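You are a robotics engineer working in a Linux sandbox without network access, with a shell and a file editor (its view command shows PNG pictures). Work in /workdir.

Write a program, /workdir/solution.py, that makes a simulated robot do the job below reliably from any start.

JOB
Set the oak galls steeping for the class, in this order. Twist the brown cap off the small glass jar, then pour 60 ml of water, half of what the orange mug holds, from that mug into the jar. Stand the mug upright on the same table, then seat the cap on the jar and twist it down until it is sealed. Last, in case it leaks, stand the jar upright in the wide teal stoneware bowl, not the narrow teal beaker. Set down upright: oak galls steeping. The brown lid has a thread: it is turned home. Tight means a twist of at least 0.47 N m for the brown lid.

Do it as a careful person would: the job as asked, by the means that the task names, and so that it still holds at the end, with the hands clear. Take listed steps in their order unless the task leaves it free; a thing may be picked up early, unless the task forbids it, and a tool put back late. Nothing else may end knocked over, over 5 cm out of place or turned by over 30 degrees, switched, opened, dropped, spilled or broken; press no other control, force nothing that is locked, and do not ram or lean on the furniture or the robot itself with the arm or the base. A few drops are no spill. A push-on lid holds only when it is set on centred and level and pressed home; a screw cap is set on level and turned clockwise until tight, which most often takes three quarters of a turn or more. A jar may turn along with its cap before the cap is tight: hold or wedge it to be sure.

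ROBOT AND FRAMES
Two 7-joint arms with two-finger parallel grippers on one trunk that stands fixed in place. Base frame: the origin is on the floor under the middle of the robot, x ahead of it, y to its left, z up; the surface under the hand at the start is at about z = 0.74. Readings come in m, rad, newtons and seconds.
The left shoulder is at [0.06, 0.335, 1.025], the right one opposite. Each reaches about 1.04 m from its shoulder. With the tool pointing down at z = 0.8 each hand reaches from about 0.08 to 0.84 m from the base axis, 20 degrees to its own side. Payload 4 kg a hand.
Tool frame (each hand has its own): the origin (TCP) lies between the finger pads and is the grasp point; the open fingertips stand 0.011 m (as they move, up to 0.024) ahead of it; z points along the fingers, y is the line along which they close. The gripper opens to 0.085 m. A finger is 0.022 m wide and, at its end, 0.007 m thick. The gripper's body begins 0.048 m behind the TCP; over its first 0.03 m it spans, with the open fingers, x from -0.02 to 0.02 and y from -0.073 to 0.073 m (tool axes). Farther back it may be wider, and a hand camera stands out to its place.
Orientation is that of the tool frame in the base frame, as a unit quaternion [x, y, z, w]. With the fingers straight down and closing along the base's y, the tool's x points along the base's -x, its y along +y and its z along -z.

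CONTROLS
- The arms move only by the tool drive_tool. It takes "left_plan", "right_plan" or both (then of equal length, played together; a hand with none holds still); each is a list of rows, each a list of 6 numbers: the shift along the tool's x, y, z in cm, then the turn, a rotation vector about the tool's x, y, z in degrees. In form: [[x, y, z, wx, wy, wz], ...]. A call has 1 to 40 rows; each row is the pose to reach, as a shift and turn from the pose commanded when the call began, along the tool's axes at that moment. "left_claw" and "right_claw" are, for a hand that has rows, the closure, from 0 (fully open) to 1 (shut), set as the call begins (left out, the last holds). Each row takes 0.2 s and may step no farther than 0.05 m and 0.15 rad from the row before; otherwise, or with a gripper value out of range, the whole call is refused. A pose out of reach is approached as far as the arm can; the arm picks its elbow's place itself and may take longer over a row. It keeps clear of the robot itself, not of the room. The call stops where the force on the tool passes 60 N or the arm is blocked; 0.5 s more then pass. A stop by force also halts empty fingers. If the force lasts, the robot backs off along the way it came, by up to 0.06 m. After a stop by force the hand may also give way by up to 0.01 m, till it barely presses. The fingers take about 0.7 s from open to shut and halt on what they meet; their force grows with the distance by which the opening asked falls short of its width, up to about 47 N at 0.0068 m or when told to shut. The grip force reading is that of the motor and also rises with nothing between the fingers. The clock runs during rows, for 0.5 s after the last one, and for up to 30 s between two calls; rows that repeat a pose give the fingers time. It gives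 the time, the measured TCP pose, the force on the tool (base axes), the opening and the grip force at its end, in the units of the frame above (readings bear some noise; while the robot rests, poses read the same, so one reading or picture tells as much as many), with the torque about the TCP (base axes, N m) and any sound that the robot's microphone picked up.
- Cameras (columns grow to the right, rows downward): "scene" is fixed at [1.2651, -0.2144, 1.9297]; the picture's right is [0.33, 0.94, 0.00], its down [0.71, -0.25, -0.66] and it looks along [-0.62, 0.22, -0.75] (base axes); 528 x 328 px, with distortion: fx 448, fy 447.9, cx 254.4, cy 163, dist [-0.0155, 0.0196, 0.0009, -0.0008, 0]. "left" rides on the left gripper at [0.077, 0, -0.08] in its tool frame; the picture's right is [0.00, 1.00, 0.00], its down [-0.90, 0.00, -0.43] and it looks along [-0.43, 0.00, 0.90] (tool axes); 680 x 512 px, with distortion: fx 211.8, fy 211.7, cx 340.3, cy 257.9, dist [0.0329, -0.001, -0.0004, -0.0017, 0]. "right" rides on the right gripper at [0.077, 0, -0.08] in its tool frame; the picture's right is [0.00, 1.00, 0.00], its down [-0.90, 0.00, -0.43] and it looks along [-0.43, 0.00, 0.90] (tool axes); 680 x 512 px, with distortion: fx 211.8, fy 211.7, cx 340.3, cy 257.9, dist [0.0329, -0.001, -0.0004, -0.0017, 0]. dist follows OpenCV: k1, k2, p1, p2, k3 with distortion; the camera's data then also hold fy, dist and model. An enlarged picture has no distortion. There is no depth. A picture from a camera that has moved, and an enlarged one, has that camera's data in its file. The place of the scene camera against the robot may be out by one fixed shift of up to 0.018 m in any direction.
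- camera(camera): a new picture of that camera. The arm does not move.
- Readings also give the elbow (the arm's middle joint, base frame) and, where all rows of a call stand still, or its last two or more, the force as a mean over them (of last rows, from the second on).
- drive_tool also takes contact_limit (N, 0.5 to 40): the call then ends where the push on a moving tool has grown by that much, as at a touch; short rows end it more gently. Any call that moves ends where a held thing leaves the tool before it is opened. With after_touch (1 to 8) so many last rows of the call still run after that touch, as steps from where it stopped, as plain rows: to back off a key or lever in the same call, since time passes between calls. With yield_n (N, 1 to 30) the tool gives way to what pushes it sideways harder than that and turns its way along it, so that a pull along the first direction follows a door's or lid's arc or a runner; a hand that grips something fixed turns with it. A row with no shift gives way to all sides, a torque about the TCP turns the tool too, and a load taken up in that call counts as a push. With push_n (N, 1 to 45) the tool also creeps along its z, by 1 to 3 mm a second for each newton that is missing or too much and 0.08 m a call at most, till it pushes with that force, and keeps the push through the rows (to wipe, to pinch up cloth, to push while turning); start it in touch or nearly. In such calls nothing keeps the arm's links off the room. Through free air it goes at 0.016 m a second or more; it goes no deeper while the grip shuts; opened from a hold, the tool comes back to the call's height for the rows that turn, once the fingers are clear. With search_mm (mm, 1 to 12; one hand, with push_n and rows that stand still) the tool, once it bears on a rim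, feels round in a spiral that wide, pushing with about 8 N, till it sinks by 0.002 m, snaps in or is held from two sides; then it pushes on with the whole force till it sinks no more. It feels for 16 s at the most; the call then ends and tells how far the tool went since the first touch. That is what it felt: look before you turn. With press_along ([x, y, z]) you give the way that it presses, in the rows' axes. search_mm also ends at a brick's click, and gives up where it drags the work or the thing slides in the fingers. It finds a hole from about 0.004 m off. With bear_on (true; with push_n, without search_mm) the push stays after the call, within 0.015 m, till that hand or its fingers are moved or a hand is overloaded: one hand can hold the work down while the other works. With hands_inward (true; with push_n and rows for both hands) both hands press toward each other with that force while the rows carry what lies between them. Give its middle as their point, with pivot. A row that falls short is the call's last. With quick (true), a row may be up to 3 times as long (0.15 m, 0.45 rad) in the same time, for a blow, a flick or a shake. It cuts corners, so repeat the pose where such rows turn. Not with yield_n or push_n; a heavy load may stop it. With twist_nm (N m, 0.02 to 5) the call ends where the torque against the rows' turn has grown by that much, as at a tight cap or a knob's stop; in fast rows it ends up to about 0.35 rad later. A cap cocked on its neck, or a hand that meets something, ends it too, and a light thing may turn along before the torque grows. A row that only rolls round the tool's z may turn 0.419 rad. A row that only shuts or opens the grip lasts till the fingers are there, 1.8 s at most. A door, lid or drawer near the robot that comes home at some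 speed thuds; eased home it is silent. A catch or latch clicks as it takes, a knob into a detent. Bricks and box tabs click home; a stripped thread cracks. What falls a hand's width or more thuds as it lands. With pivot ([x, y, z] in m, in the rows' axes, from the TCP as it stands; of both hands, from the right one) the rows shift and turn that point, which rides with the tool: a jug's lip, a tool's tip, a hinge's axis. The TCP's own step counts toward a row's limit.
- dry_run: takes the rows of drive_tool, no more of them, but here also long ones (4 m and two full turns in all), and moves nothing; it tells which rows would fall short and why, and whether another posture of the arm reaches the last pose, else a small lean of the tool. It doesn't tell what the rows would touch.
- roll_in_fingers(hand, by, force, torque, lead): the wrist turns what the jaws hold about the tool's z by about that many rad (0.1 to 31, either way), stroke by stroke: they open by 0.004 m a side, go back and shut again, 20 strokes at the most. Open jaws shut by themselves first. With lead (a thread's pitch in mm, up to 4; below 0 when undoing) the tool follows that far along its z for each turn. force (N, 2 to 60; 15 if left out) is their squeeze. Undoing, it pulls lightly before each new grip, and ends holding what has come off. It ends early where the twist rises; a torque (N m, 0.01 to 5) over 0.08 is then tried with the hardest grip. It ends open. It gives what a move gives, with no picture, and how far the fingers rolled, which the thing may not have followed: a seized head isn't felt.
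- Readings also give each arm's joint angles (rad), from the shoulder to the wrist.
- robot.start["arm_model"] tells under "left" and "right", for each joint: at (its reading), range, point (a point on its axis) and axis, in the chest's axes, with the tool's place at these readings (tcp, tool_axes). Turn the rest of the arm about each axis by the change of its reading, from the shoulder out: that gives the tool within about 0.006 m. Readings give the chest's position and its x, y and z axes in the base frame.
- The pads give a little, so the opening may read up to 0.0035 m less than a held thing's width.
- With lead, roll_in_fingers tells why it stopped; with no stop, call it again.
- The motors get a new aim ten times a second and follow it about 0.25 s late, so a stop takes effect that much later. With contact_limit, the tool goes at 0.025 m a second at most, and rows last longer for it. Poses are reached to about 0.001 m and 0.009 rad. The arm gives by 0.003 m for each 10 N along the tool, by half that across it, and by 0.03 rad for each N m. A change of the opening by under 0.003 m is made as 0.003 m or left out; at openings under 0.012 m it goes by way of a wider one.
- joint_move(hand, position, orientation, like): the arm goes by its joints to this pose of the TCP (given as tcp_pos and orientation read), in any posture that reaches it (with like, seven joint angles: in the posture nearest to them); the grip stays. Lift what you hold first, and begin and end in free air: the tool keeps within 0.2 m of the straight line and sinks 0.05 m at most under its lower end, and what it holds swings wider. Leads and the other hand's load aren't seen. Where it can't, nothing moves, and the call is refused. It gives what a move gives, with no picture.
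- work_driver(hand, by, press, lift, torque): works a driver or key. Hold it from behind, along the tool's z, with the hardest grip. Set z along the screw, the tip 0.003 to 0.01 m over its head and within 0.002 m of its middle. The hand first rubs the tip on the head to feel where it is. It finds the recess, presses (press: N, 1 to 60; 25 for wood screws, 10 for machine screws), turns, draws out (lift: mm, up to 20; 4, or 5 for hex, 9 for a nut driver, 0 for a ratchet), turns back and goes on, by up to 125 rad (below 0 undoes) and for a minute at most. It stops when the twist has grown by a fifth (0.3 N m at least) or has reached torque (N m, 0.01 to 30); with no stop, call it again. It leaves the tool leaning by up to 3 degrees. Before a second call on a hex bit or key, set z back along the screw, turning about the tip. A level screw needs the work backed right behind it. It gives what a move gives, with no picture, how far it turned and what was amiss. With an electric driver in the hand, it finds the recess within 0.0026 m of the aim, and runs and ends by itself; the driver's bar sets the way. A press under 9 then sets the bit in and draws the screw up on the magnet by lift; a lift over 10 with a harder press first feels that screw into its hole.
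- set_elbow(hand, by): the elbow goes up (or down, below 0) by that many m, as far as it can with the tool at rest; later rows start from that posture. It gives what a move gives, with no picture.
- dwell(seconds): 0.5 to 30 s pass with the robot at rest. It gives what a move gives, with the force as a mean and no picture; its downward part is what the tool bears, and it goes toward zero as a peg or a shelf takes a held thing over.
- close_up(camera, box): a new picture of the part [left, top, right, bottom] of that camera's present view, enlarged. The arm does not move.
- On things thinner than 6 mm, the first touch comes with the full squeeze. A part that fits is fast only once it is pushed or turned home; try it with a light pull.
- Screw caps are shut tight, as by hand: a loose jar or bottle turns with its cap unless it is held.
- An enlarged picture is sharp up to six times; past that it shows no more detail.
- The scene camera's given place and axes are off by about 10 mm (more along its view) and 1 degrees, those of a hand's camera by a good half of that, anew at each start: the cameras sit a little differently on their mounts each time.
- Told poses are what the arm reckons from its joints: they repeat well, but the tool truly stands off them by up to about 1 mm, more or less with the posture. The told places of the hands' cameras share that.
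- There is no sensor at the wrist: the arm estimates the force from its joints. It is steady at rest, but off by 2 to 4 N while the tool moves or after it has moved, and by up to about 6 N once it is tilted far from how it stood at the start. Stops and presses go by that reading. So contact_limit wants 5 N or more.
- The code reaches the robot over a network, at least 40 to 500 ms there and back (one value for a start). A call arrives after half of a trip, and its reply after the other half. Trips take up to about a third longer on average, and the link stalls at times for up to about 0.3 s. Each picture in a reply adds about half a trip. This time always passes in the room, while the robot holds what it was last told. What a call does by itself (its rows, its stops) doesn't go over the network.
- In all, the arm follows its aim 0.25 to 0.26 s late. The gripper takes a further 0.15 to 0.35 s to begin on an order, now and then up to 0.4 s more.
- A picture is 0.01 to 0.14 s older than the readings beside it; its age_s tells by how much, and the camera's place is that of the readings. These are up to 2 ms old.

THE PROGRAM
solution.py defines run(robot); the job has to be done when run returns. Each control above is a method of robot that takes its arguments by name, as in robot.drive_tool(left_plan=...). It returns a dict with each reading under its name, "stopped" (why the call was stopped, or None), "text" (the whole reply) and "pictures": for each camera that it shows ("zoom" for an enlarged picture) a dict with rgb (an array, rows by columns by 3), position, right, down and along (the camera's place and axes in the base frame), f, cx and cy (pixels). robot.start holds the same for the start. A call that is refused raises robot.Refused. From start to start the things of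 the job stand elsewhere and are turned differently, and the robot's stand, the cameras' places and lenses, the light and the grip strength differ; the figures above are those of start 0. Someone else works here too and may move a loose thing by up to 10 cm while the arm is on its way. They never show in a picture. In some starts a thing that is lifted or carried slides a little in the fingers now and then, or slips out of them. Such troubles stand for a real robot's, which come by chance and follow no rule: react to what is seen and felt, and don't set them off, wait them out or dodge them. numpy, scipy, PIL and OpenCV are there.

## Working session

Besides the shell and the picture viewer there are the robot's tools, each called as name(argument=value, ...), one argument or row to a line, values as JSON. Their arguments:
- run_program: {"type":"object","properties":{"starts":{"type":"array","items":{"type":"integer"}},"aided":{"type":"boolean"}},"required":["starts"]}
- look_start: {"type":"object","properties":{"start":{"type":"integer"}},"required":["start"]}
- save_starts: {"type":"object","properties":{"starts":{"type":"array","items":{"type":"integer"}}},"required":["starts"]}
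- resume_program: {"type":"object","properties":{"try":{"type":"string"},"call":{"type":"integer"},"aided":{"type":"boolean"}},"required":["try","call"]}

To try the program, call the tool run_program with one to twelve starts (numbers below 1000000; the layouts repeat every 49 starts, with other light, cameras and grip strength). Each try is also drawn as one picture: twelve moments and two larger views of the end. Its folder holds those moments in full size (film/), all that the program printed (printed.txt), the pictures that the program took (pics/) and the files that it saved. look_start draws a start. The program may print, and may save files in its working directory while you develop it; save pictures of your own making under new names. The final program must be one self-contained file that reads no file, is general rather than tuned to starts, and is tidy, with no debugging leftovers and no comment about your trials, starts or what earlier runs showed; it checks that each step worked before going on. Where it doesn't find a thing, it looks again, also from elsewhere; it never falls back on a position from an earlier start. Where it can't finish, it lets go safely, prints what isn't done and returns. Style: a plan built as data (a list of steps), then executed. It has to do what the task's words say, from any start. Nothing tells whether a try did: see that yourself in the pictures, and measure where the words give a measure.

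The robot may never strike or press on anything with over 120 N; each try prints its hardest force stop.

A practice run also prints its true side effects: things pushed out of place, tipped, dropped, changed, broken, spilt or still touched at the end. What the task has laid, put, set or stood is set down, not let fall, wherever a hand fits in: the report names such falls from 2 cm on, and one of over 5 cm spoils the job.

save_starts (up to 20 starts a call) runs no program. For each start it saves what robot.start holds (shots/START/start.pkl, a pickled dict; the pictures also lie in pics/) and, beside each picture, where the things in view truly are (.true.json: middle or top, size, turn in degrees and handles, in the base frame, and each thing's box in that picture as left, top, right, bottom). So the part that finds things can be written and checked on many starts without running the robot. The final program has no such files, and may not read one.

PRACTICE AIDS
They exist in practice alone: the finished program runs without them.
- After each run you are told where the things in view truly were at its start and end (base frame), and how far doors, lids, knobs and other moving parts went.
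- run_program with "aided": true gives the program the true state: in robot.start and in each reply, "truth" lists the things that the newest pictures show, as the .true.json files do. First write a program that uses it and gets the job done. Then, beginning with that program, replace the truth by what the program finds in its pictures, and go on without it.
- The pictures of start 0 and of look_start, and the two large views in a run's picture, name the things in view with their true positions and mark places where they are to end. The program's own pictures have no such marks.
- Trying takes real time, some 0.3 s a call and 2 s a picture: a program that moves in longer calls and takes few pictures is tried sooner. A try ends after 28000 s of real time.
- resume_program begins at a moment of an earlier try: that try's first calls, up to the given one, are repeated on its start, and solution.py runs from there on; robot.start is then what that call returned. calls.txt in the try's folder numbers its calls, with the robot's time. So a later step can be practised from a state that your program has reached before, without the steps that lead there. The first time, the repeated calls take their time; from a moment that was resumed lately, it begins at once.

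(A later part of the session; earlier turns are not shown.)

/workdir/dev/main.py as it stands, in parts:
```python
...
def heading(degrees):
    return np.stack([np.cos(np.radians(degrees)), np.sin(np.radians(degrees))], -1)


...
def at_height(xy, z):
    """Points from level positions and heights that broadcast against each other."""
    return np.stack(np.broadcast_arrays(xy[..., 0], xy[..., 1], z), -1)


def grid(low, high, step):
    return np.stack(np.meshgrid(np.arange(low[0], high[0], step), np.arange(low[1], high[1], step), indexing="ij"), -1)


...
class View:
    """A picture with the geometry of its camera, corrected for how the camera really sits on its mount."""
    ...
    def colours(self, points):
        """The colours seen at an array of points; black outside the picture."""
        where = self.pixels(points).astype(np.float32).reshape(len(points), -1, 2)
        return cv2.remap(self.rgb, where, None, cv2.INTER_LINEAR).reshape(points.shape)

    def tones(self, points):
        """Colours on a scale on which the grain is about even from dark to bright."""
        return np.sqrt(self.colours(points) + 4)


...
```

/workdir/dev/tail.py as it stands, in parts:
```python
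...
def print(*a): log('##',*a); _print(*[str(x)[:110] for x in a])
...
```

```bash
cd /workdir; sed -n 310,520p dev/main.py
```

```text
    def __init__(self, robot, name, readings):
        self.robot, self.name, self.readings = robot, name, readings
        self.side = 1 if name == "left" else -1
        self.home = pose((0.40, 0.36 * self.side), 1.05, 130 * self.side)
        self.pose = np.zeros(6)
        self.pose = self.measured()
        self.mount_error = np.zeros(6)
        self.load = None
        self.lens = View(robot.start["pictures"][name])
        self.lens.origin = turn_of(self.pose).inv().apply(self.lens.origin - self.pose[:3])
        self.lens.axes = turn_of(self.pose).inv().as_matrix() @ self.lens.axes

    def call(self, control, **arguments):
        reply = getattr(self.robot, control)(**arguments)
        self.readings.update(reply)
        return reply

    def reading(self, name):
        return np.array(self.readings[f"{self.name}_{name}"])

    def measured(self):
        yaw, tip, lean = Rotation.from_quat(self.reading("orientation")).as_euler("ZXY", degrees=True)
        return np.r_[self.reading("tcp_pos"), self.pose[3] + wrap(yaw - self.pose[3]), wrap(lean - 180), tip]

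    def unwind(self):
        """Goes home with the elbow up and the wrist in the middle of its range, whatever the posture was."""
        posture = [0, 0.35, 0, 1.4, 0, 1.4, self.side * np.pi - np.radians(self.home[3])]
        self.call("joint_move", hand=self.name, position=self.home[:3].tolist(),
                  orientation=turn_of(self.home).as_quat().tolist(), like=posture)
        self.pose = self.home
        self.pose = self.measured()

    def play(self, poses, **options):
        """Drives through the poses; returns whether the arm got to their end without a stop."""
        for first in range(0, len(poses), 40):
            chunk, back = poses[first:first + 40], turn_of(self.pose).inv()
            rows = [[*100 * back.apply(p[:3] - self.pose[:3]), *(back * turn_of(p)).as_rotvec(degrees=True)]
                    for p in chunk]
            reply = self.call("drive_tool", **{f"{self.name}_plan": np.array(rows).tolist()}, **options)
            self.pose = chunk[len(chunk) // 2 if reply["stopped"] else -1]
            error = self.measured() - self.pose
            if reply["stopped"] or norm(error[:3]) > 0.008 or norm(error[3:]) > 4:
                self.pose = self.measured()
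                return False
        return True

    def follow(self, poses, **options):
        if not self.play(poses, **options):
            raise Setback(f"the {self.name} arm stopped short ({self.readings['stopped'] or 'out of reach'})")

    def move(self, goal, step=0.04, turn=7):
        self.follow(between(self.pose, goal, step, turn))

    def feel(self, goal, step=0.005):
        """Moves slowly until the hand meets something; returns how far from the goal it ended."""
        self.play(between(self.pose, goal, step), contact_limit=8)
        return norm((self.pose - goal)[:3])

    def approach(self, goal):
        """Moves to the goal through what should be free air, and withdraws if it is not."""
        start = self.pose
        if self.feel(goal) > 0.002:
            self.move(start, step=0.015)
            raise Setback(f"something is in the way of the {self.name} hand")

    def travel(self, goal):
        """Goes to a pose above the table by way of the free air over the work area."""
        self.pose = self.pose if norm((self.measured() - self.pose)[:3]) < 0.0015 else self.measured()
        stops = [raised(self.pose, max(0, SAFE_Z - self.pose[2])), goal]
        if norm((goal - self.pose)[:2]) > 0.05 or abs(goal[3] - self.pose[3]) > 30:
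            stops[1:1] = [np.r_[min(stop[0], 0.47), stop[1:]] for stop in stops]
        poses = [p for a, b in zip([self.pose, *stops], stops) if norm(b - a) > 1e-4
                 for p in between(a, b, step=0.02 if self.load else 0.04)]
        self.follow(poses)

    def open_to(self, opening):
        claw = float(np.clip((0.0855 - opening) / 0.087, 0, 1))
        self.play([self.pose] * 2, **{f"{self.name}_claw": claw})

    def grip(self, thing):
        """Closes on the thing with full force, but only so far that the fingers would not shut without it."""
        self.open_to(thing.width - 0.012)
        self.load = thing
        self.check_load()

    def holds(self, thing):
        return self.load is thing and abs(self.reading("grip_width") - thing.width) < 0.003

    def check_load(self):
        if not self.holds(self.load):
            raise Setback(f"the {self.name} hand has no proper hold on the {self.load.name}")

    def release(self):
        self.open_to(0.0855)
        self.load = None

    def twist(self, to_yaw, turn, **options):
        """Turns the hand about the vertical and follows the cap's thread; returns whether it got there."""
        change = to_yaw - self.pose[3]
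        goal = self.pose + [0, 0, THREAD_PITCH * change / 360, change, 0, 0]
        return self.play(between(self.pose, goal, turn=turn), **options)

    def regrip_cap(self, yaw):
        self.open_to(CAPPED_JAR.width + 0.013)
        self.move(pose(self.pose[:2], self.pose[2], yaw), turn=20)
        self.grip(CAPPED_JAR)

    def scan(self, offset):
        """Wide pictures of this arm's side of the table from several places and angles."""
        pictures = []
        for x, y, z, yaw, lean in [(0.46, 0.27, 1.05, 30, -20), (0.38, 0.14, 1.08, 15, 0), (0.42, 0.12, 1.00, 100, 20),
                                   (0.43, 0.10, 1.04, 190, -10), (0.42, 0.27, 1.00, 280, 15)]:
            lean = self.pose[4] if self.load else lean
            self.travel(pose((x - offset, (y + offset) * self.side), z + offset, (yaw + 10) * self.side, lean))
            pictures.append(self.call("camera", camera=self.name)["pictures"][self.name])
        self.travel(self.home + [0, 0, 0, 0, self.pose[4] if self.load else 0, 0])
        return pictures

    def close_up(self, thing, place):
        """An enlarged view of the thing's rim and its surroundings."""
        outline = at_height(place + (thing.rim_radius + 0.055) * heading(np.arange(0, 360, 30)), thing.rim_z)
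        pixels = self.lens.pixels(turn_of(self.pose).inv().apply(outline - self.pose[:3]))
        box = np.clip([pixels.min(0), pixels.max(0)], 0, self.lens.rgb.shape[1::-1]).astype(int)
        picture = self.call("close_up", camera=self.name, box=box.ravel().tolist())["pictures"]["zoom"]
        return View(picture, self.mount_error)


# ---------------------------------------------------------------- The steps

class Job:
    """The steps of the job, and what is known about the table so far."""

    def __init__(self, robot):
        readings = dict(robot.start)
        self.left, self.right = Arm(robot, "left", readings), Arm(robot, "right", readings)
        self.offsets = itertools.cycle([0, 0, 0.03, 0.05])
        self.place = {}
        self.jar = CAPPED_JAR
        self.handle = None
        self.cap_seat = None
        self.water = None
        self.water_at_first = None

    # Looking

    def others(self, thing):
        return [(self.place[other.name], other.reach) for other in (MUG, BOWL, self.jar)
                if other.name != thing.name and other.name in self.place]

    def find(self, thing, views):
        place = spot(views, thing, [place for place, _ in self.others(thing)])
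        if place is None:
            raise Setback(f"the {thing.name} is not to be seen")
        self.place[thing.name] = place
        if thing is MUG:
            self.handle = handle_heading(views, place)

    def glance(self, arm, thing):
        """Measures the thing from where the hand is; returns its place (None if it is not there) and the view."""
        view = arm.close_up(thing, self.place[thing.name])
        return locate(view, thing, self.place[thing.name], [place for place, _ in self.others(thing)]), view

    def confirm(self, arm, thing):
        found, _ = self.glance(arm, thing)
        if found is None or norm(found - self.place[thing.name]) > 0.006:
            self.inspection_due = True
            raise Setback(f"the {thing.name} is no longer where it was")

    def inspect(self, arm, thing, viewpoint):
        """Measures the thing from viewpoint(), which follows its place, until two looks agree."""
        for _ in range(4):
            arm.travel(viewpoint())
            found, view = self.glance(arm, thing)
            if found is None:
                self.find(thing, [View(picture, arm.mount_error) for picture in arm.scan(next(self.offsets))])
                continue
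            agreed = norm(found - self.place[thing.name]) < 0.008
            self.place[thing.name] = found
            if thing is MUG:
                expected, self.handle = self.handle, handle_heading([view], found)
                agreed &= abs(wrap(self.handle - expected)) < 10
                self.water = water_in_mug(view, found)
            if agreed:
                return
        raise Setback(f"the looks at the {thing.name} do not agree")

    def survey(self):
        self.place, views = {}, []
        for arm in (self.left, self.right):
            arm.unwind()
        for arm in (self.left, self.right):
            pictures = arm.scan(next(self.offsets))
            arm.mount_error = calibrate(pictures)
            views += [View(picture, arm.mount_error) for picture in pictures]
        for thing in (MUG, BOWL, self.jar):
            self.find(thing, views)

    # Carrying

    def make_way_for(self, arm):
        other = self.left if arm is self.right else self.right
        other.travel(other.home)

    def stances(self, arm, thing, goal):
        """The best poses to take the thing from above and to set it down at the goal; the mug turns to its heading."""
        start, others = self.place[thing.name], self.others(thing)
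        if thing is MUG:
            turn = wrap(HANDLE_HEADING - self.handle)
            turns = [turn, turn - np.copysign(360, turn)]
        else:
            turns = range(-90, 91, 30)
```

```bash
cd /workdir; grep -E "^(7[89]|8[0-9]|9[0-9]|10[0-7]) |LOC|cpu" runs/029_start14/log.txt | cut -c1-220 | sed -n 10,50p; echo; grep -E "LOC|cpu|##" runs/029_start0/log.txt | cut -c1-260; ls runs/029_start14/pics | head -80
```

```text
78 t194 {'right_plan': 7, 'contact_limit': 8} [0.4578, 0.0498, 0.8823] y-40.1 l-0.0 t-0.1 F[-3.2, 0.8, 0.2] Mz-0.02 w0.0597 q[1.29, 0.92, 1.08, 1.39, -0.81, 1.31, 2.26] 
79 t196 {'right_plan': 4} [0.4584, 0.0495, 0.9583] y-40.1 l-0.0 t-0.1 F[-0.5, 1.6, 2.0] Mz0.0 w0.0597 q[1.29, 0.83, 1.12, 1.26, -0.73, 1.47, 2.2] 
   LOC 80 jar z0.8225 -> [0.4514 0.0542] err [-7.6  4.2] moved [-6.9  4.6]
81 t202 {'right_plan': 22} [0.4008, -0.3598, 1.0503] y-130.1 l-0.4 t-0.2 F[-2.1, 1.0, 0.6] Mz-0.03 w0.0597 q[1.07, 0.54, 1.79, 1.77, -0.52, 1.51, 1.66] 
82 t203 {'left_plan': 2, 'left_claw': 0.0} [0.4596, 0.0566, 0.7827] y-90.1 l-60.1 t-0.1 F[-1.2, -1.3, 2.2] Mz0.18 w0.0851 q[-0.24, 1.06, -0.36, 1.98, -1.35, 0.76, -0.22] 
83 t204 {'left_plan': 1} [0.4596, 0.0566, 0.7828] y-90.1 l-60.1 t-0.1 F[-1.2, -1.2, 2.1] Mz0.18 w0.0851 q[-0.24, 1.06, -0.36, 1.98, -1.35, 0.76, -0.22] 
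84 t206 {'left_plan': 6} [0.4603, 0.0999, 0.8075] y-89.9 l-59.9 t-0.0 F[-0.7, -1.5, 2.6] Mz0.14 w0.0851 q[-0.31, 0.98, -0.31, 1.99, -1.23, 0.84, -0.3] 
85 t208 {'left_plan': 4} [0.4601, 0.0997, 0.9277] y-89.9 l-59.8 t-0.2 F[-0.7, -1.1, 1.8] Mz0.13 w0.0851 q[-0.31, 0.68, -0.3, 2.0, -1.12, 0.99, -0.62] 
86 t210 {'left_plan': 9} [0.4609, 0.1, 0.9601] y-90.0 l0.1 t-0.2 F[-1.2, -0.2, -0.2] Mz-0.26 w0.0851 q[0.59, 0.44, 0.11, 1.58, -0.05, 1.13, -2.04] 
   cpu 0.5 {'oak gall jar': ([0.459, 0.05, 0.789], 164.0, 0), 'mug': ([0.301, 0.109, 0.787], 150.0, 0), 'stoneware bowl': ([0.602, -0.295, 0.786], -117.0, 0), 'brown lid': ([0.401, -0.36, 1.036], -145.0, 0)}
87 t215 {'left_plan': 20} [0.3998, 0.3598, 1.0501] y129.9 l-0.1 t0.2 F[-1.4, 0.0, 0.1] Mz0.08 w0.0851 q[-0.16, 0.1, -0.07, 1.75, 0.0, 1.3, 0.96] 
88 t220 {'right_plan': 22} [0.4592, 0.0489, 0.9576] y-40.0 l0.3 t0.0 F[-1.2, 1.2, 1.6] Mz0.06 w0.0593 q[1.28, 0.83, 1.12, 1.27, -0.73, 1.47, 2.2] 
   LOC 89 jar z0.8225 -> [0.4519 0.0545] err [-7.1  4.5] moved [-6.4  4.8]
90 t226 {'right_plan': 22} [0.4004, -0.3609, 1.0507] y-130.1 l-0.4 t-0.2 F[-1.3, -0.6, 1.0] Mz-0.06 w0.0593 q[1.08, 0.53, 1.78, 1.77, -0.52, 1.51, 1.65] 
91 t229 {'left_plan': 10} [0.3162, 0.0997, 0.9205] y59.9 l-0.0 t0.3 F[-0.5, 0.6, -0.1] Mz-0.07 w0.0851 q[0.34, 0.29, -0.48, 2.0, 0.18, 0.89, 1.18] 
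   LOC 92 mug z0.835 -> [0.3165 0.1   ] err [-0. -0.] moved [0.1 0.2]
93 t234 {'right_plan': 17} [0.4123, -0.166, 0.9801] y-15.1 l0.3 t0.2 F[0.4, -0.5, 1.3] Mz0.03 w0.0593 q[1.21, 0.38, 1.07, 1.8, -0.36, 1.18, 2.85] 
94 t235 {'left_plan': 2} [0.3521, 0.1552, 0.9609] y56.9 l0.1 t0.1 F[-1.5, -0.3, 0.5] Mz-0.25 w0.0851 q[0.13, 0.21, -0.47, 1.94, 0.11, 1.01, 1.49] 
95 t238 {'left_plan': 11} [0.3525, 0.1548, 0.9309] y56.8 l75.1 t-0.0 F[-0.4, -0.1, 1.7] Mz-0.08 w0.0851 q[-0.53, 0.99, -0.58, 1.79, -0.54, 1.37, 2.48] 
96 t243 {'left_plan': 24, 'contact_limit': 8} [0.3521, 0.1547, 0.8103] y56.7 l74.9 t0.2 F[-1.1, 0.7, 2.5] Mz-0.05 w0.0851 q[-0.5, 1.25, -0.52, 1.73, -0.45, 1.22, 2.59] 
   LOC 97 mug z0.835 -> [0.3158 0.0995] err [-0.8 -0.5] moved [-0.7 -0.4]
   LOC 98 jar z0.8225 -> [0.4561 0.0482] err [-2.9 -1.8] moved [ 4.1 -6.3]
99 t246 {'left_plan': 4} [0.3521, 0.1552, 0.9306] y56.7 l74.8 t0.2 F[-0.6, 1.9, 1.1] Mz0.2 w0.0851 q[-0.54, 0.99, -0.59, 1.79, -0.53, 1.36, 2.47] 
100 t249 {'left_plan': 11} [0.3525, 0.1544, 0.96] y57.0 l0.0 t0.2 F[-0.8, 1.1, 0.2] Mz-0.18 w0.0851 q[0.12, 0.22, -0.49, 1.94, 0.12, 1.01, 1.48] 
   cpu 0.5 {'oak gall jar': ([0.459, 0.05, 0.789], 164.0, 0), 'mug': ([0.301, 0.109, 0.787], 150.0, 0), 'stoneware bowl': ([0.602, -0.295, 0.786], -117.0, 0), 'brown lid': ([0.412, -0.166, 0.967], -33.0, 1)}
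101 t252 {'left_plan': 11} [0.4006, 0.3602, 1.05] y130.1 l-0.3 t0.2 F[-1.5, 0.2, 0.4] Mz-0.08 w0.0851 q[-0.21, 0.1, -0.13, 1.74, 0.01, 1.31, 0.95] 
102 t255 {'right_plan': 12} [0.4514, 0.0542, 0.9577] y-39.9 l0.1 t-0.0 F[-2.9, -0.1, 0.1] Mz0.08 w0.0593 q[1.27, 0.78, 1.01, 1.27, -0.65, 1.42, 2.14] 
   LOC 103 jar z0.8225 -> [0.4575 0.0507] err [-1.5  0.7] moved [ 5.5 -3.8]
104 t260 {'right_plan': 22} [0.4008, -0.3604, 1.05] y-129.8 l0.0 t-0.4 F[-3.2, -0.2, 1.1] Mz-0.14 w0.0593 q[1.09, 0.44, 1.7, 1.77, -0.44, 1.45, 1.56] 
105 t263 {'left_plan': 10} [0.3159, 0.0988, 0.9202] y59.8 l-0.1 t0.4 F[-0.3, 1.0, -0.1] Mz0.11 w0.0851 q[0.3, 0.3, -0.54, 2.0, 0.2, 0.89, 1.15] 
   LOC 106 mug z0.835 -> [0.3166 0.1   ] err [ 0. -0.] moved [0.1 0. ]
107 t268 {'right_plan': 17} [0.4174, -0.1695, 0.9804] y-14.8 l0.2 t0.1 F[-2.0, -1.0, 1.2] Mz-0.04 w0.0593 q[1.15, 0.36, 0.99, 1.79, -0.33, 1.17, 2.83] 
   LOC 111 mug z0.835 -> [0.3159 0.0992] err [-0.7 -0.8] moved [-0.7 -0.8]
   LOC 112 jar z0.8225 -> [0.456  0.0486] err [-3.  -1.4] moved [-1.5 -2.1]
   LOC 118 jar z0.8225 -> [0.4556 0.0502] err [-3.4  0.2] moved [-1.9 -0.5]
   LOC 130 mug z0.835 -> [0.3161 0.1008] err [-0.8 -0. ] moved [-0.5  0.8]
   cpu 0.7 {'oak gall jar': ([0.459, 0.05, 0.789], 164.0, 0), 'mug': ([0.3, 0.107, 0.787], 160.0, 0), 'stoneware bowl': ([0.602, -0.295, 0.786], -117.0, 0), 'brown lid': ([0.417, -0.169, 0.966], -33.0, 1)}
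   LOC 133 jar z0.8225 -> [0.4464 0.0599] err [-12.6   9.9] moved [-11.1   9.2]
   LOC 135 jar z0.8225 -> [0.4516 0.0566] err [-7.4  6.6] moved [ 5.1 -3.3]
   LOC 141 jar z0.8225 -> [0.4441 0.0631] err [-14.9  13.1] moved [-7.5  6.5]
   cpu 0.3 {'oak gall jar': ([0.459, 0.05, 0.789], 164.0, 0), 'mug': ([0.3, 0.107, 0.787], 160.0, 0), 'stoneware bowl': ([0.602, -0.295, 0.786], -117.0, 0), 'brown lid': ([0.401, -0.359, 1.036], -151.0, 0)}

   cpu 6.0 {'oak gall jar': ([0.309, -0.022, 0.789], -60.0, 0), 'mug': ([0.402, 0.128, 0.787], 113.0, 0), 'stoneware bowl': ([0.525, -0.185, 0.786], -90.0, 0), 'brown lid': ([0.309, -0.022, 0.834], -60.0, 0)}
   LOC 26 jar z0.8405 -> [ 0.3099 -0.0218] err [0.9 0.2] moved [1.9 0.2]
   LOC 35 mug z0.835 -> [0.4094 0.1129] err [0.4 1.5] moved [ 1.4 -1.1]
   LOC 43 mug z0.835 -> [0.3177 0.1004] err [1.1 1.4] moved [2.7 0.4]
   LOC 45 mug z0.835 -> [0.3176 0.1005] err [1.  1.5] moved [-0.   0.1]
   LOC 48 jar z0.8405 -> [ 0.4805 -0.0095] err [ 0.5 -0.5] moved [0.5 0.5]
   cpu 1.2 {'oak gall jar': ([0.46, 0.051, 0.789], -60.0, 0), 'mug': ([0.301, 0.108, 0.787], 150.0, 0), 'stoneware bowl': ([0.525, -0.185, 0.786], -90.0, 0), 'brown lid': ([0.46, 0.051, 0.834], -60.0, 0)}
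   LOC 56 jar z0.8405 -> [0.4599 0.0503] err [-0.1 -0.7] moved [-0.1  0.3]
   LOC 62 jar z0.8405 -> [0.4599 0.0503] err [-0.1 -0.7] moved [-0.   0.1]
   LOC 65 jar z0.8405 -> [0.4607 0.0504] err [ 0.7 -0.6] moved [0.8 0.1]
   LOC 89 jar z0.8225 -> [0.4534 0.0592] err [-7.6  9.2] moved [-7.3  8.8]
   cpu 0.5 {'oak gall jar': ([0.461, 0.05, 0.789], -59.0, 0), 'mug': ([0.301, 0.108, 0.787], 150.0, 0), 'stoneware bowl': ([0.525, -0.185, 0.786], -90.0, 0), 'brown lid': ([0.4, -0.36, 1.035], -10.0, 0)}
   LOC 98 jar z0.8225 -> [0.4546 0.0578] err [-6.4  7.8] moved [-6.1  7.4]
   LOC 100 jar z0.8225 -> [0.4614 0.0504] err [0.4 0.4] moved [ 6.8 -7.4]
   LOC 102 jar z0.8225 -> [0.4547 0.0575] err [-6.3  7.5] moved [-6.7  7.1]
   LOC 104 jar z0.8225 -> [0.4613 0.0505] err [0.3 0.5] moved [ 6.6 -7. ]
   cpu 0.4 {'oak gall jar': ([0.461, 0.05, 0.789], -59.0, 0), 'mug': ([0.301, 0.108, 0.787], 150.0, 0), 'stoneware bowl': ([0.525, -0.185, 0.786], -90.0, 0), 'brown lid': ([0.456, 0.057, 0.944], 80.0, 0)}
## Setback in 'pour 60 ml into the jar and stand the mug upright': the looks at the jar do not agree
   LOC 106 jar z0.8225 -> [0.4553 0.0575] err [-5.7  7.5] moved [-6.  7.]
   LOC 108 jar z0.8225 -> [0.4616 0.0502] err [0.6 0.2] moved [ 6.3 -7.3]
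   LOC 110 jar z0.8225 -> [0.4553 0.0575] err [-5.7  7.5] moved [-6.3  7.3]
   LOC 112 jar z0.8225 -> [0.4615 0.0503] err [0.5 0.3] moved [ 6.2 -7.3]
   cpu 0.4 {'oak gall jar': ([0.461, 0.05, 0.789], -59.0, 0), 'mug': ([0.301, 0.108, 0.787], 150.0, 0), 'stoneware bowl': ([0.525, -0.185, 0.786], -90.0, 0), 'brown lid': ([0.456, 0.057, 0.943], 80.0, 0)}
## Setback in 'pour 60 ml into the jar and stand the mug upright': the looks at the jar do not agree
   LOC 114 jar z0.8225 -> [0.4521 0.0582] err [-8.9  8.2] moved [-9.5  7.9]
   LOC 116 jar z0.8225 -> [0.4619 0.0504] err [0.9 0.4] moved [ 9.8 -7.8]
   LOC 118 jar z0.8225 -> [0.4554 0.0574] err [-5.6  7.4] moved [-6.5  7.1]
   LOC 120 jar z0.8225 -> [0.4612 0.0505] err [0.2 0.5] moved [ 5.9 -7. ]
   cpu 0.4 {'oak gall jar': ([0.461, 0.05, 0.789], -59.0, 0), 'mug': ([0.301, 0.108, 0.787], 150.0, 0), 'stoneware bowl': ([0.525, -0.185, 0.786], -90.0, 0), 'brown lid': ([0.456, 0.057, 0.943], 80.0, 0)}
## Setback in 'pour 60 ml into the jar and stand the mug upright': the looks at the jar do not agree
   LOC 122 jar z0.8225 -> [0.4565 0.0551] err [-4.5  5.1] moved [-4.7  4.6]
   LOC 125 mug z0.835 -> [0.3175 0.1004] err [0.9 1.4] moved [-0.1 -0.1]
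   LOC 130 mug z0.835 -> [0.3171 0.098 ] err [ 0.5 -1. ] moved [-0.4 -2.4]
   LOC 131 jar z0.8225 -> [0.4599 0.0482] err [-1.1 -1.8] moved [ 3.4 -6.8]
   cpu 0.5 {'oak gall jar': ([0.461, 0.05, 0.789], -59.0, 0), 'mug': ([0.301, 0.108, 0.787], 150.0, 0), 'stoneware bowl': ([0.525, -0.185, 0.786], -90.0, 0), 'brown lid': ([0.417, -0.165, 0.965], 105.0, 0)}
## Setback in 'pour 60 ml into the jar and stand the mug upright': the jar is no longer where it was
   LOC 136 jar z0.8225 -> [0.4616 0.0504] err [0.6 0.4] moved [ 5.1 -4.7]
   LOC 139 mug z0.835 -> [0.3175 0.1005] err [0.9 1.5] moved [-0.   0.1]
   LOC 144 mug z0.835 -> [0.3167 0.0978] err [ 0.2 -1.2] moved [-0.8 -2.7]
   LOC 145 jar z0.8225 -> [0.46  0.048] err [-1. -2.] moved [-1.6 -2.4]
   LOC 151 jar z0.8225 -> [0.4609 0.0504] err [-0.1  0.4] moved [-0.7  0. ]
   LOC 163 mug z0.835 -> [0.3174 0.0996] err [0.8 1.6] moved [-0.1 -0.9]
## Poured 61 ml of 122 ml, by the level in the mug.
   cpu 0.7 {'oak gall jar': ([0.461, 0.05, 0.789], -59.0, 0), 'mug': ([0.301, 0.107, 0.787], 150.0, 0), 'stoneware bowl': ([0.525, -0.185, 0.786], -90.0, 0), 'brown lid': ([0.422, -0.17, 0.965], 105.0, 0)}
   LOC 166 jar z0.8225 -> [0.4519 0.058 ] err [-9.1  8. ] moved [-9.7  7.6]
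   LOC 168 jar z0.8225 -> [0.4488 0.0608] err [-12.2  10.8] moved [-3.1  2.7]
   cpu 0.2 {'oak gall jar': ([0.461, 0.05, 0.789], -59.0, 0), 'mug': ([0.301, 0.107, 0.787], 150.0, 0), 'stoneware bowl': ([0.525, -0.185, 0.786], -90.0, 0), 'brown lid': ([0.453, 0.057, 0.943], 80.0, 1)}
## Setback in 'seat the cap and twist it tight': the jar is not at its station
   LOC 171 jar z0.8225 -> [0.4628 0.0526] err [1.8 2.6] moved [14.1 -8.2]
   LOC 173 jar z0.8225 -> [0.4635 0.0527] err [2.5 2.7] moved [0.7 0.1]
   LOC 182 jar z0.8225 -> [0.4511 0.0588] err [-10.9   8.8] moved [-8.9  8.8]
   LOC 184 jar z0.8225 -> [0.4547 0.0543] err [-7.3  4.3] moved [ 3.5 -4.5]
   LOC 190 jar z0.8225 -> [0.45   0.0594] err [-12.    9.4] moved [-4.7  5.1]
   cpu 1.0 {'oak gall jar': ([0.462, 0.05, 0.789], -57.0, 0), 'mug': ([0.301, 0.107, 0.787], 150.0, 0), 'stoneware bowl': ([0.525, -0.185, 0.786], -90.0, 0), 'brown lid': ([0.399, -0.36, 1.035], -10.0, 0)}
## Setback in 'seat the cap and twist it tight': the jar is no longer where it was
   LOC 196 jar z0.8225 -> [0.4498 0.0589] err [-12.2   8.9] moved [-4.9  4.6]
   cpu 0.1 {'oak gall jar': ([0.462, 0.05, 0.789], -57.0, 0), 'mug': ([0.301, 0.107, 0.787], 150.0, 0), 'stoneware bowl': ([0.525, -0.185, 0.786], -90.0, 0), 'brown lid': ([0.455, 0.053, 0.943], 80.0, 0)}
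## Setback in 'seat the cap and twist it tight': the jar is not at its station
   LOC 199 jar z0.8225 -> [0.4608 0.0546] err [-1.2  4.6] moved [11.  -4.3]
   LOC 201 jar z0.8225 -> [0.4606 0.0497] err [-1.4 -0.3] moved [-0.1 -4.9]
   LOC 210 jar z0.8225 -> [0.4494 0.0577] err [-10.6   7.7] moved [-10.6   7.7]
   LOC 212 jar z0.8225 -> [0.4438 0.0621] err [-16.2  12.1] moved [-5.6  4.4]
   cpu 0.9 {'oak gall jar': ([0.46, 0.05, 0.789], -57.0, 0), 'mug': ([0.301, 0.107, 0.787], 150.0, 0), 'stoneware bowl': ([0.525, -0.185, 0.786], -90.0, 0), 'brown lid': ([0.45, 0.057, 0.944], 80.0, 0)}
## Setback in 'seat the cap and twist it tight': the jar is not at its station
   LOC 215 jar z0.8225 -> [0.462  0.0491] err [ 2.  -0.9] moved [ 18.2 -13. ]
   LOC 217 jar z0.8225 -> [0.4619 0.0513] err [1.9 1.3] moved [-0.1  2.1]
   LOC 226 jar z0.8225 -> [0.4505 0.057 ] err [-8.5  8. ] moved [-9.5  7. ]
   LOC 228 jar z0.8225 -> [0.444  0.0617] err [-15.   12.7] moved [-6.5  4.7]
   LOC 230 jar z0.8225 -> [0.4502 0.0554] err [-8.8  6.4] moved [ 6.2 -6.3]
   LOC 232 jar z0.8225 -> [0.4459 0.0621] err [-13.1  13.1] moved [-4.4  6.7]
   cpu 1.2 {'oak gall jar': ([0.459, 0.049, 0.789], -57.0, 0), 'mug': ([0.301, 0.107, 0.787], 150.0, 0), 'stoneware bowl': ([0.525, -0.185, 0.786], -90.0, 0), 'brown lid': ([0.451, 0.055, 0.943], 80.0, 0)}
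## Setback in 'seat the cap and twist it tight': the jar is not at its station
## Not done: seat the cap and twist it tight; stand the jar in the bowl; take the hands clear.
000_left.json
000_left.png
000_right.json
000_right.png
000_scene.json
000_scene.png
006_left.json
006_left.png
009_left.json
009_left.png
011_left.json
011_left.png
014_left.json
014_left.png
016_left.json
016_left.png
021_right.json
021_right.png
023_right.json
023_right.png
026_right.json
026_right.png
028_right.json
028_right.png
031_right.json
031_right.png
036_zoom.json
036_zoom.png
047_zoom.json
047_zoom.png
049_zoom.json
049_zoom.png
053_zoom.json
053_zoom.png
063_zoom.json
063_zoom.png
072_zoom.json
072_zoom.png
075_zoom.json
075_zoom.png
105_zoom.json
105_zoom.png
116_zoom.json
116_zoom.png
120_zoom.json
120_zoom.png
126_zoom.json
126_zoom.png
127_zoom.json
127_zoom.png
132_zoom.json
132_zoom.png
136_zoom.json
136_zoom.png
142_zoom.json
142_zoom.png
143_zoom.json
143_zoom.png
150_zoom.json
150_zoom.png
163_zoom.json
163_zoom.png
167_zoom.json
167_zoom.png
169_zoom.json
169_zoom.png
176_zoom.json
176_zoom.png
183_zoom.json
183_zoom.png
185_zoom.json
185_zoom.png
192_zoom.json
192_zoom.png
199_zoom.json
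199_zoom.png
202_zoom.json
202_zoom.png
204_zoom.json
204_zoom.png
```

```bash
cd /workdir; cat dev/mp.py; P=runs/029_start14/pics; python dev/mp.py 3 480 $P/075_zoom.png $P/105_zoom.png $P/127_zoom.png $P/143_zoom.png $P/167_zoom.png $P/204_zoom.png; python -c "
from PIL import Image
print(Image.open('$P/105_zoom.png').size)"
```

```text
import sys,cv2,numpy as np
# mp.py ncols height files...
n=int(sys.argv[1]); H=int(sys.argv[2]); ims=[]
for f in sys.argv[3:]:
    im=cv2.imread(f); im=cv2.resize(im,(int(im.shape[1]*H/im.shape[0]),H),interpolation=cv2.INTER_AREA if H<im.shape[0] else cv2.INTER_CUBIC)
    cv2.putText(im,f.split('/')[-1][:-4],(5,16),0,0.5,(0,255,255),1); ims.append(im)
rows=[np.hstack(ims[i:i+n]) for i in range(0,len(ims),n)]
W=max(r.shape[1] for r in rows)
cv2.imwrite('/workdir/dev/m.png',np.vstack([np.pad(r,((0,0),(0,W-r.shape[1]),(0,0))) for r in rows]))
(680, 513)
```

View /workdir/dev/m.png

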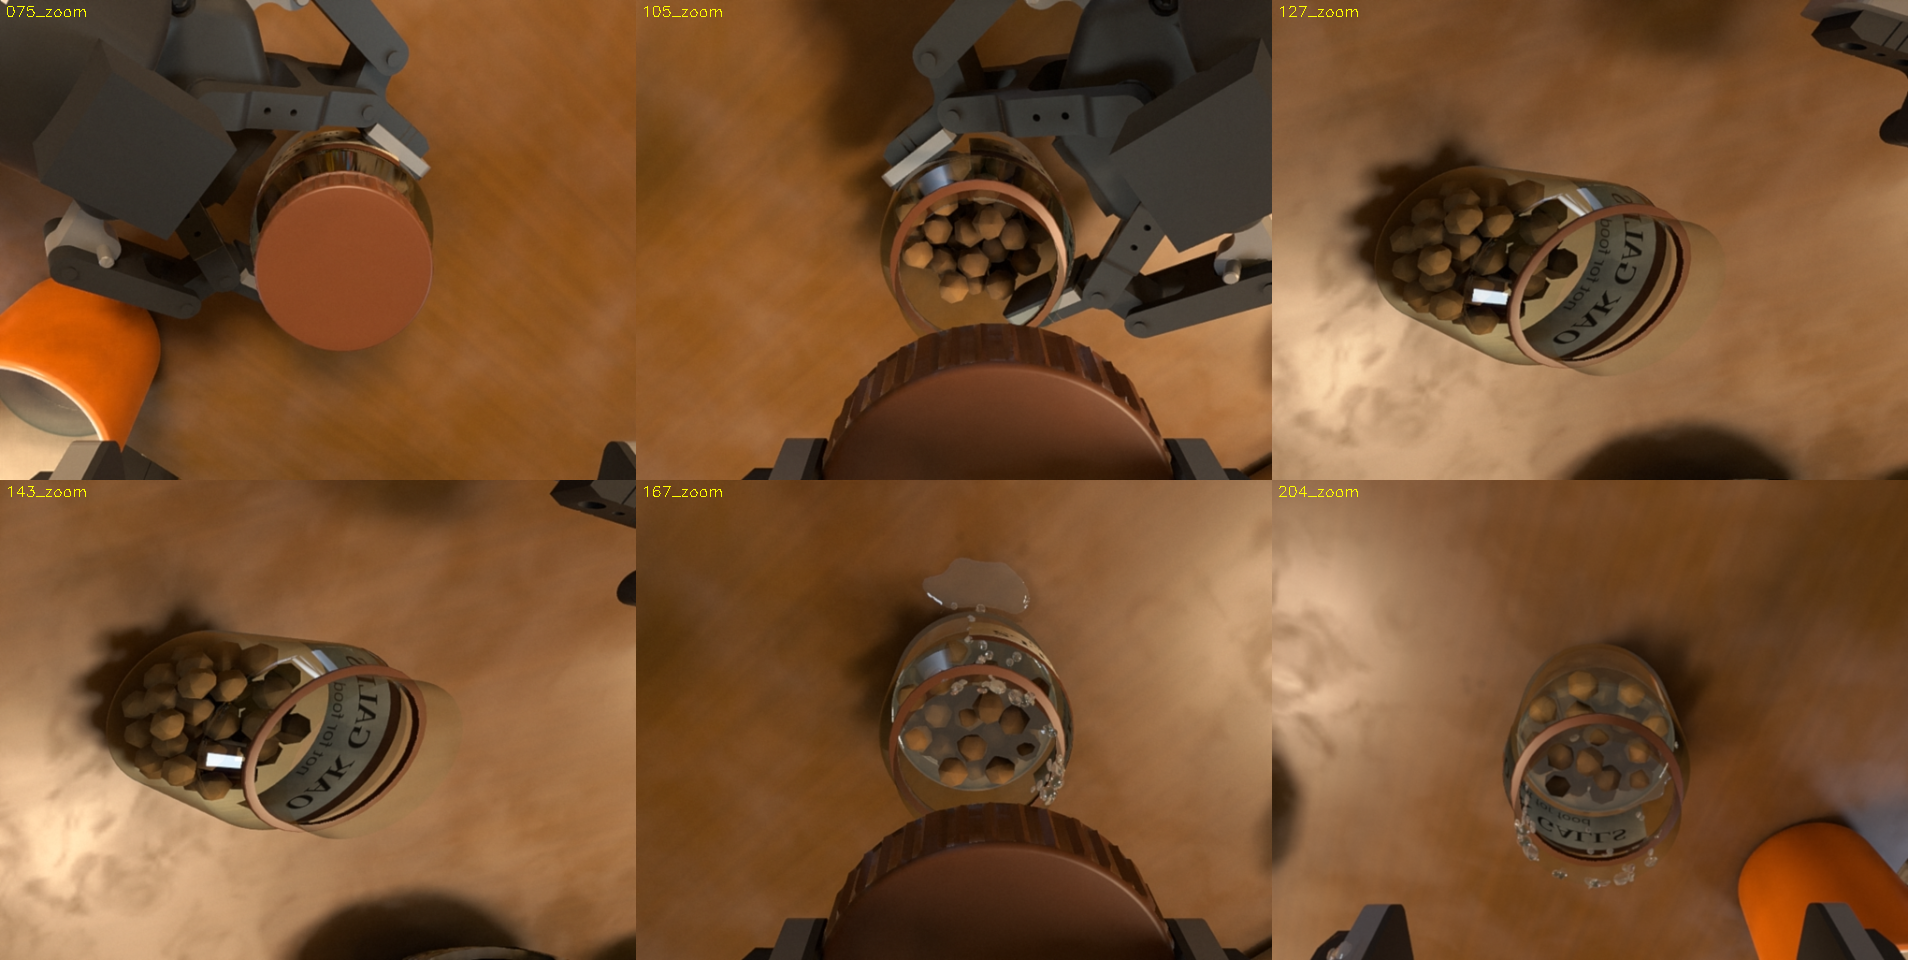

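```bash
cd /workdir; cat > dev/looks.py <<'EOF'
import pickle,sys,numpy as np,cv2,glob
sys.path.insert(0,'/workdir/dev')
import main as M
def view_of(d):
    v=M.View.__new__(M.View); v.rgb=cv2.imdecode(d['png'],1).astype(np.float32); v.origin=d['origin']; v.axes=d['axes']; v.focal=d['focal']; v.centre=d['centre']; v.distortion=np.zeros(5); return v
def load(pat):
    out=[]
    for f in sorted(glob.glob(f'/workdir/runs/{pat}/looks.pkl')):
        for d in pickle.load(open(f,'rb')):
            d['run']=f.split('/')[-2]; d['view']=view_of(d); out.append(d)
    return out
EOF
cat > dev/t1.py <<'EOF'
from looks import *
L=[d for d in load('029_*') if d['thing'][0]=='jar' and d['thing'][1]<0.83]
print(len(L))
for d in L: print(d['run'],d['n'],np.round(d['origin']-np.r_[d['truth'],0.82],3))
EOF
cd dev; python t1.py
```

```text
57
029_start0 89 [-0.054  0.045  0.215]
029_start0 98 [-0.054  0.044  0.214]
029_start0 100 [-0.061  0.052  0.214]
029_start0 102 [-0.054  0.044  0.215]
029_start0 104 [-0.06   0.052  0.215]
029_start0 106 [-0.054  0.044  0.215]
029_start0 108 [-0.06   0.051  0.215]
029_start0 110 [-0.053  0.044  0.215]
029_start0 112 [-0.06   0.052  0.214]
029_start0 114 [-0.054  0.044  0.215]
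029_start0 116 [-0.063  0.052  0.214]
029_start0 118 [-0.053  0.045  0.215]
029_start0 120 [-0.06   0.051  0.214]
029_start0 122 [-0.054  0.044  0.214]
029_start0 131 [-0.112 -0.199  0.237]
029_start0 136 [-0.059  0.049  0.214]
029_start0 145 [-0.107 -0.203  0.236]
029_start0 151 [-0.107 -0.203  0.236]
029_start0 166 [-0.054  0.044  0.215]
029_start0 168 [-0.063  0.052  0.214]
029_start0 171 [ 0.025 -0.055  0.157]
029_start0 173 [ 0.027 -0.066  0.158]
029_start0 182 [-0.056  0.044  0.214]
029_start0 184 [-0.065  0.052  0.214]
029_start0 190 [-0.061  0.047  0.214]
029_start0 196 [-0.062  0.047  0.214]
029_start0 199 [ 0.025 -0.056  0.157]
029_start0 201 [ 0.023 -0.065  0.157]
029_start0 210 [-0.054  0.044  0.216]
029_start0 212 [-0.064  0.051  0.215]
029_start0 215 [ 0.021 -0.051  0.157]
029_start0 217 [ 0.027 -0.07   0.157]
029_start0 226 [-0.053  0.045  0.214]
029_start0 228 [-0.063  0.051  0.214]
029_start0 230 [-0.069  0.056  0.215]
029_start0 232 [-0.063  0.05   0.215]
029_start14 80 [-0.062  0.043  0.219]
029_start14 89 [-0.062  0.043  0.219]
029_start14 98 [-0.12  -0.202  0.241]
029_start14 103 [-0.069  0.048  0.219]
029_start14 112 [-0.115 -0.206  0.241]
029_start14 118 [-0.115 -0.206  0.241]
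029_start14 133 [-0.062  0.045  0.218]
029_start14 135 [-0.074  0.053  0.219]
029_start14 141 [-0.069  0.05   0.219]
029_start14 147 [-0.069  0.051  0.219]
029_start14 149 [-0.076  0.055  0.219]
029_start14 155 [-0.07   0.051  0.219]
029_start14 161 [-0.068  0.051  0.219]
029_start14 164 [ 0.031 -0.061  0.174]
029_start14 166 [ 0.032 -0.085  0.173]
029_start14 175 [-0.06   0.043  0.219]
029_start14 177 [-0.073  0.052  0.219]
029_start14 180 [ 0.03  -0.062  0.172]
029_start14 182 [ 0.045 -0.079  0.172]
029_start14 191 [-0.06   0.043  0.218]
029_start14 193 [-0.073  0.052  0.218]
```

```bash
cd /workdir/dev; cat > t2.py <<'EOF'
from looks import *
L={(d['run'],d['n']):d for d in load('029_*')}
keys=[('029_start14',80),('029_start14',98),('029_start14',164),('029_start14',133),('029_start0',89),('029_start0',131),('029_start0',171),('029_start0',166)]
ims=[]
for k in keys:
    d=L[k]; c=d['truth']
    P=M.grid(c-0.05,c+0.05,0.0002)
    im=np.uint8(d['view'].colours(M.at_height(P,0.8225)))[...,::-1].copy()
    for r in (0.028,0.031):
        for a in range(0,360,10):
            p=250+M.heading(a)*r/0.0002
            cv2.circle(im,(int(p[1]),int(p[0])),1,(0,255,0),-1)
    ims.append(im[:500,:500])
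cv2.imwrite('m.png',np.vstack([np.hstack(ims[:4]),np.hstack(ims[4:])]))
EOF
python t2.py
```

```text
(no output)
```

View /workdir/dev/m.png

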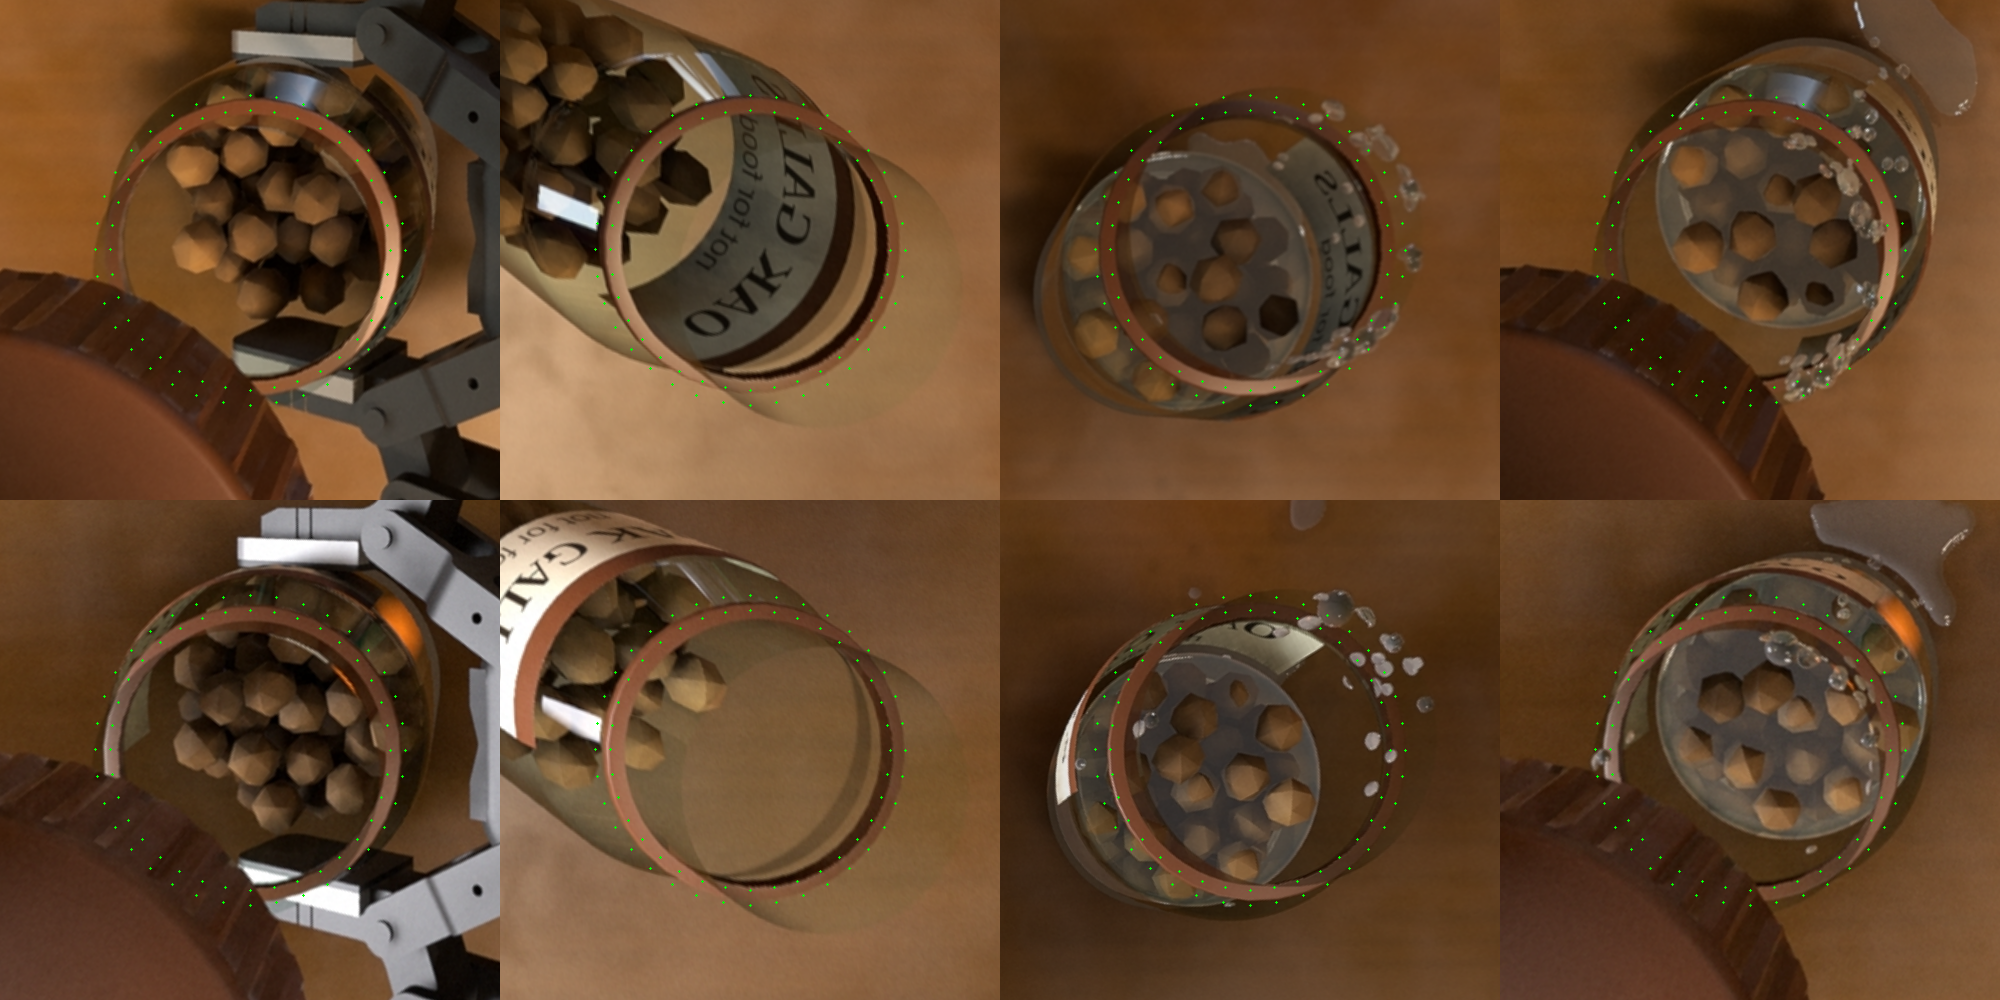

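```bash
cd /workdir/dev; cat > t3.py <<'EOF'
from looks import *
L={(d['run'],d['n']):d for d in load('029_*')}
keys=[('029_start14',80),('029_start14',98),('029_start14',164),('029_start14',133),('029_start0',89),('029_start0',131),('029_start0',171),('029_start0',166)]
ims=[]
for k in keys:
    d=L[k]; c=d['truth']
    P=M.grid(c-0.05,c+0.05,0.00025)
    t=d['view'].tones(M.at_height(P,0.824))
    p=t@np.array([1,-2,1.])
    ims.append(np.uint8(np.clip(100+p*60,0,255))[:400,:400])
cv2.imwrite('m.png',np.vstack([np.hstack(ims[:4]),np.hstack(ims[4:])]))
EOF
python t3.py
```

```text
(no output)
```

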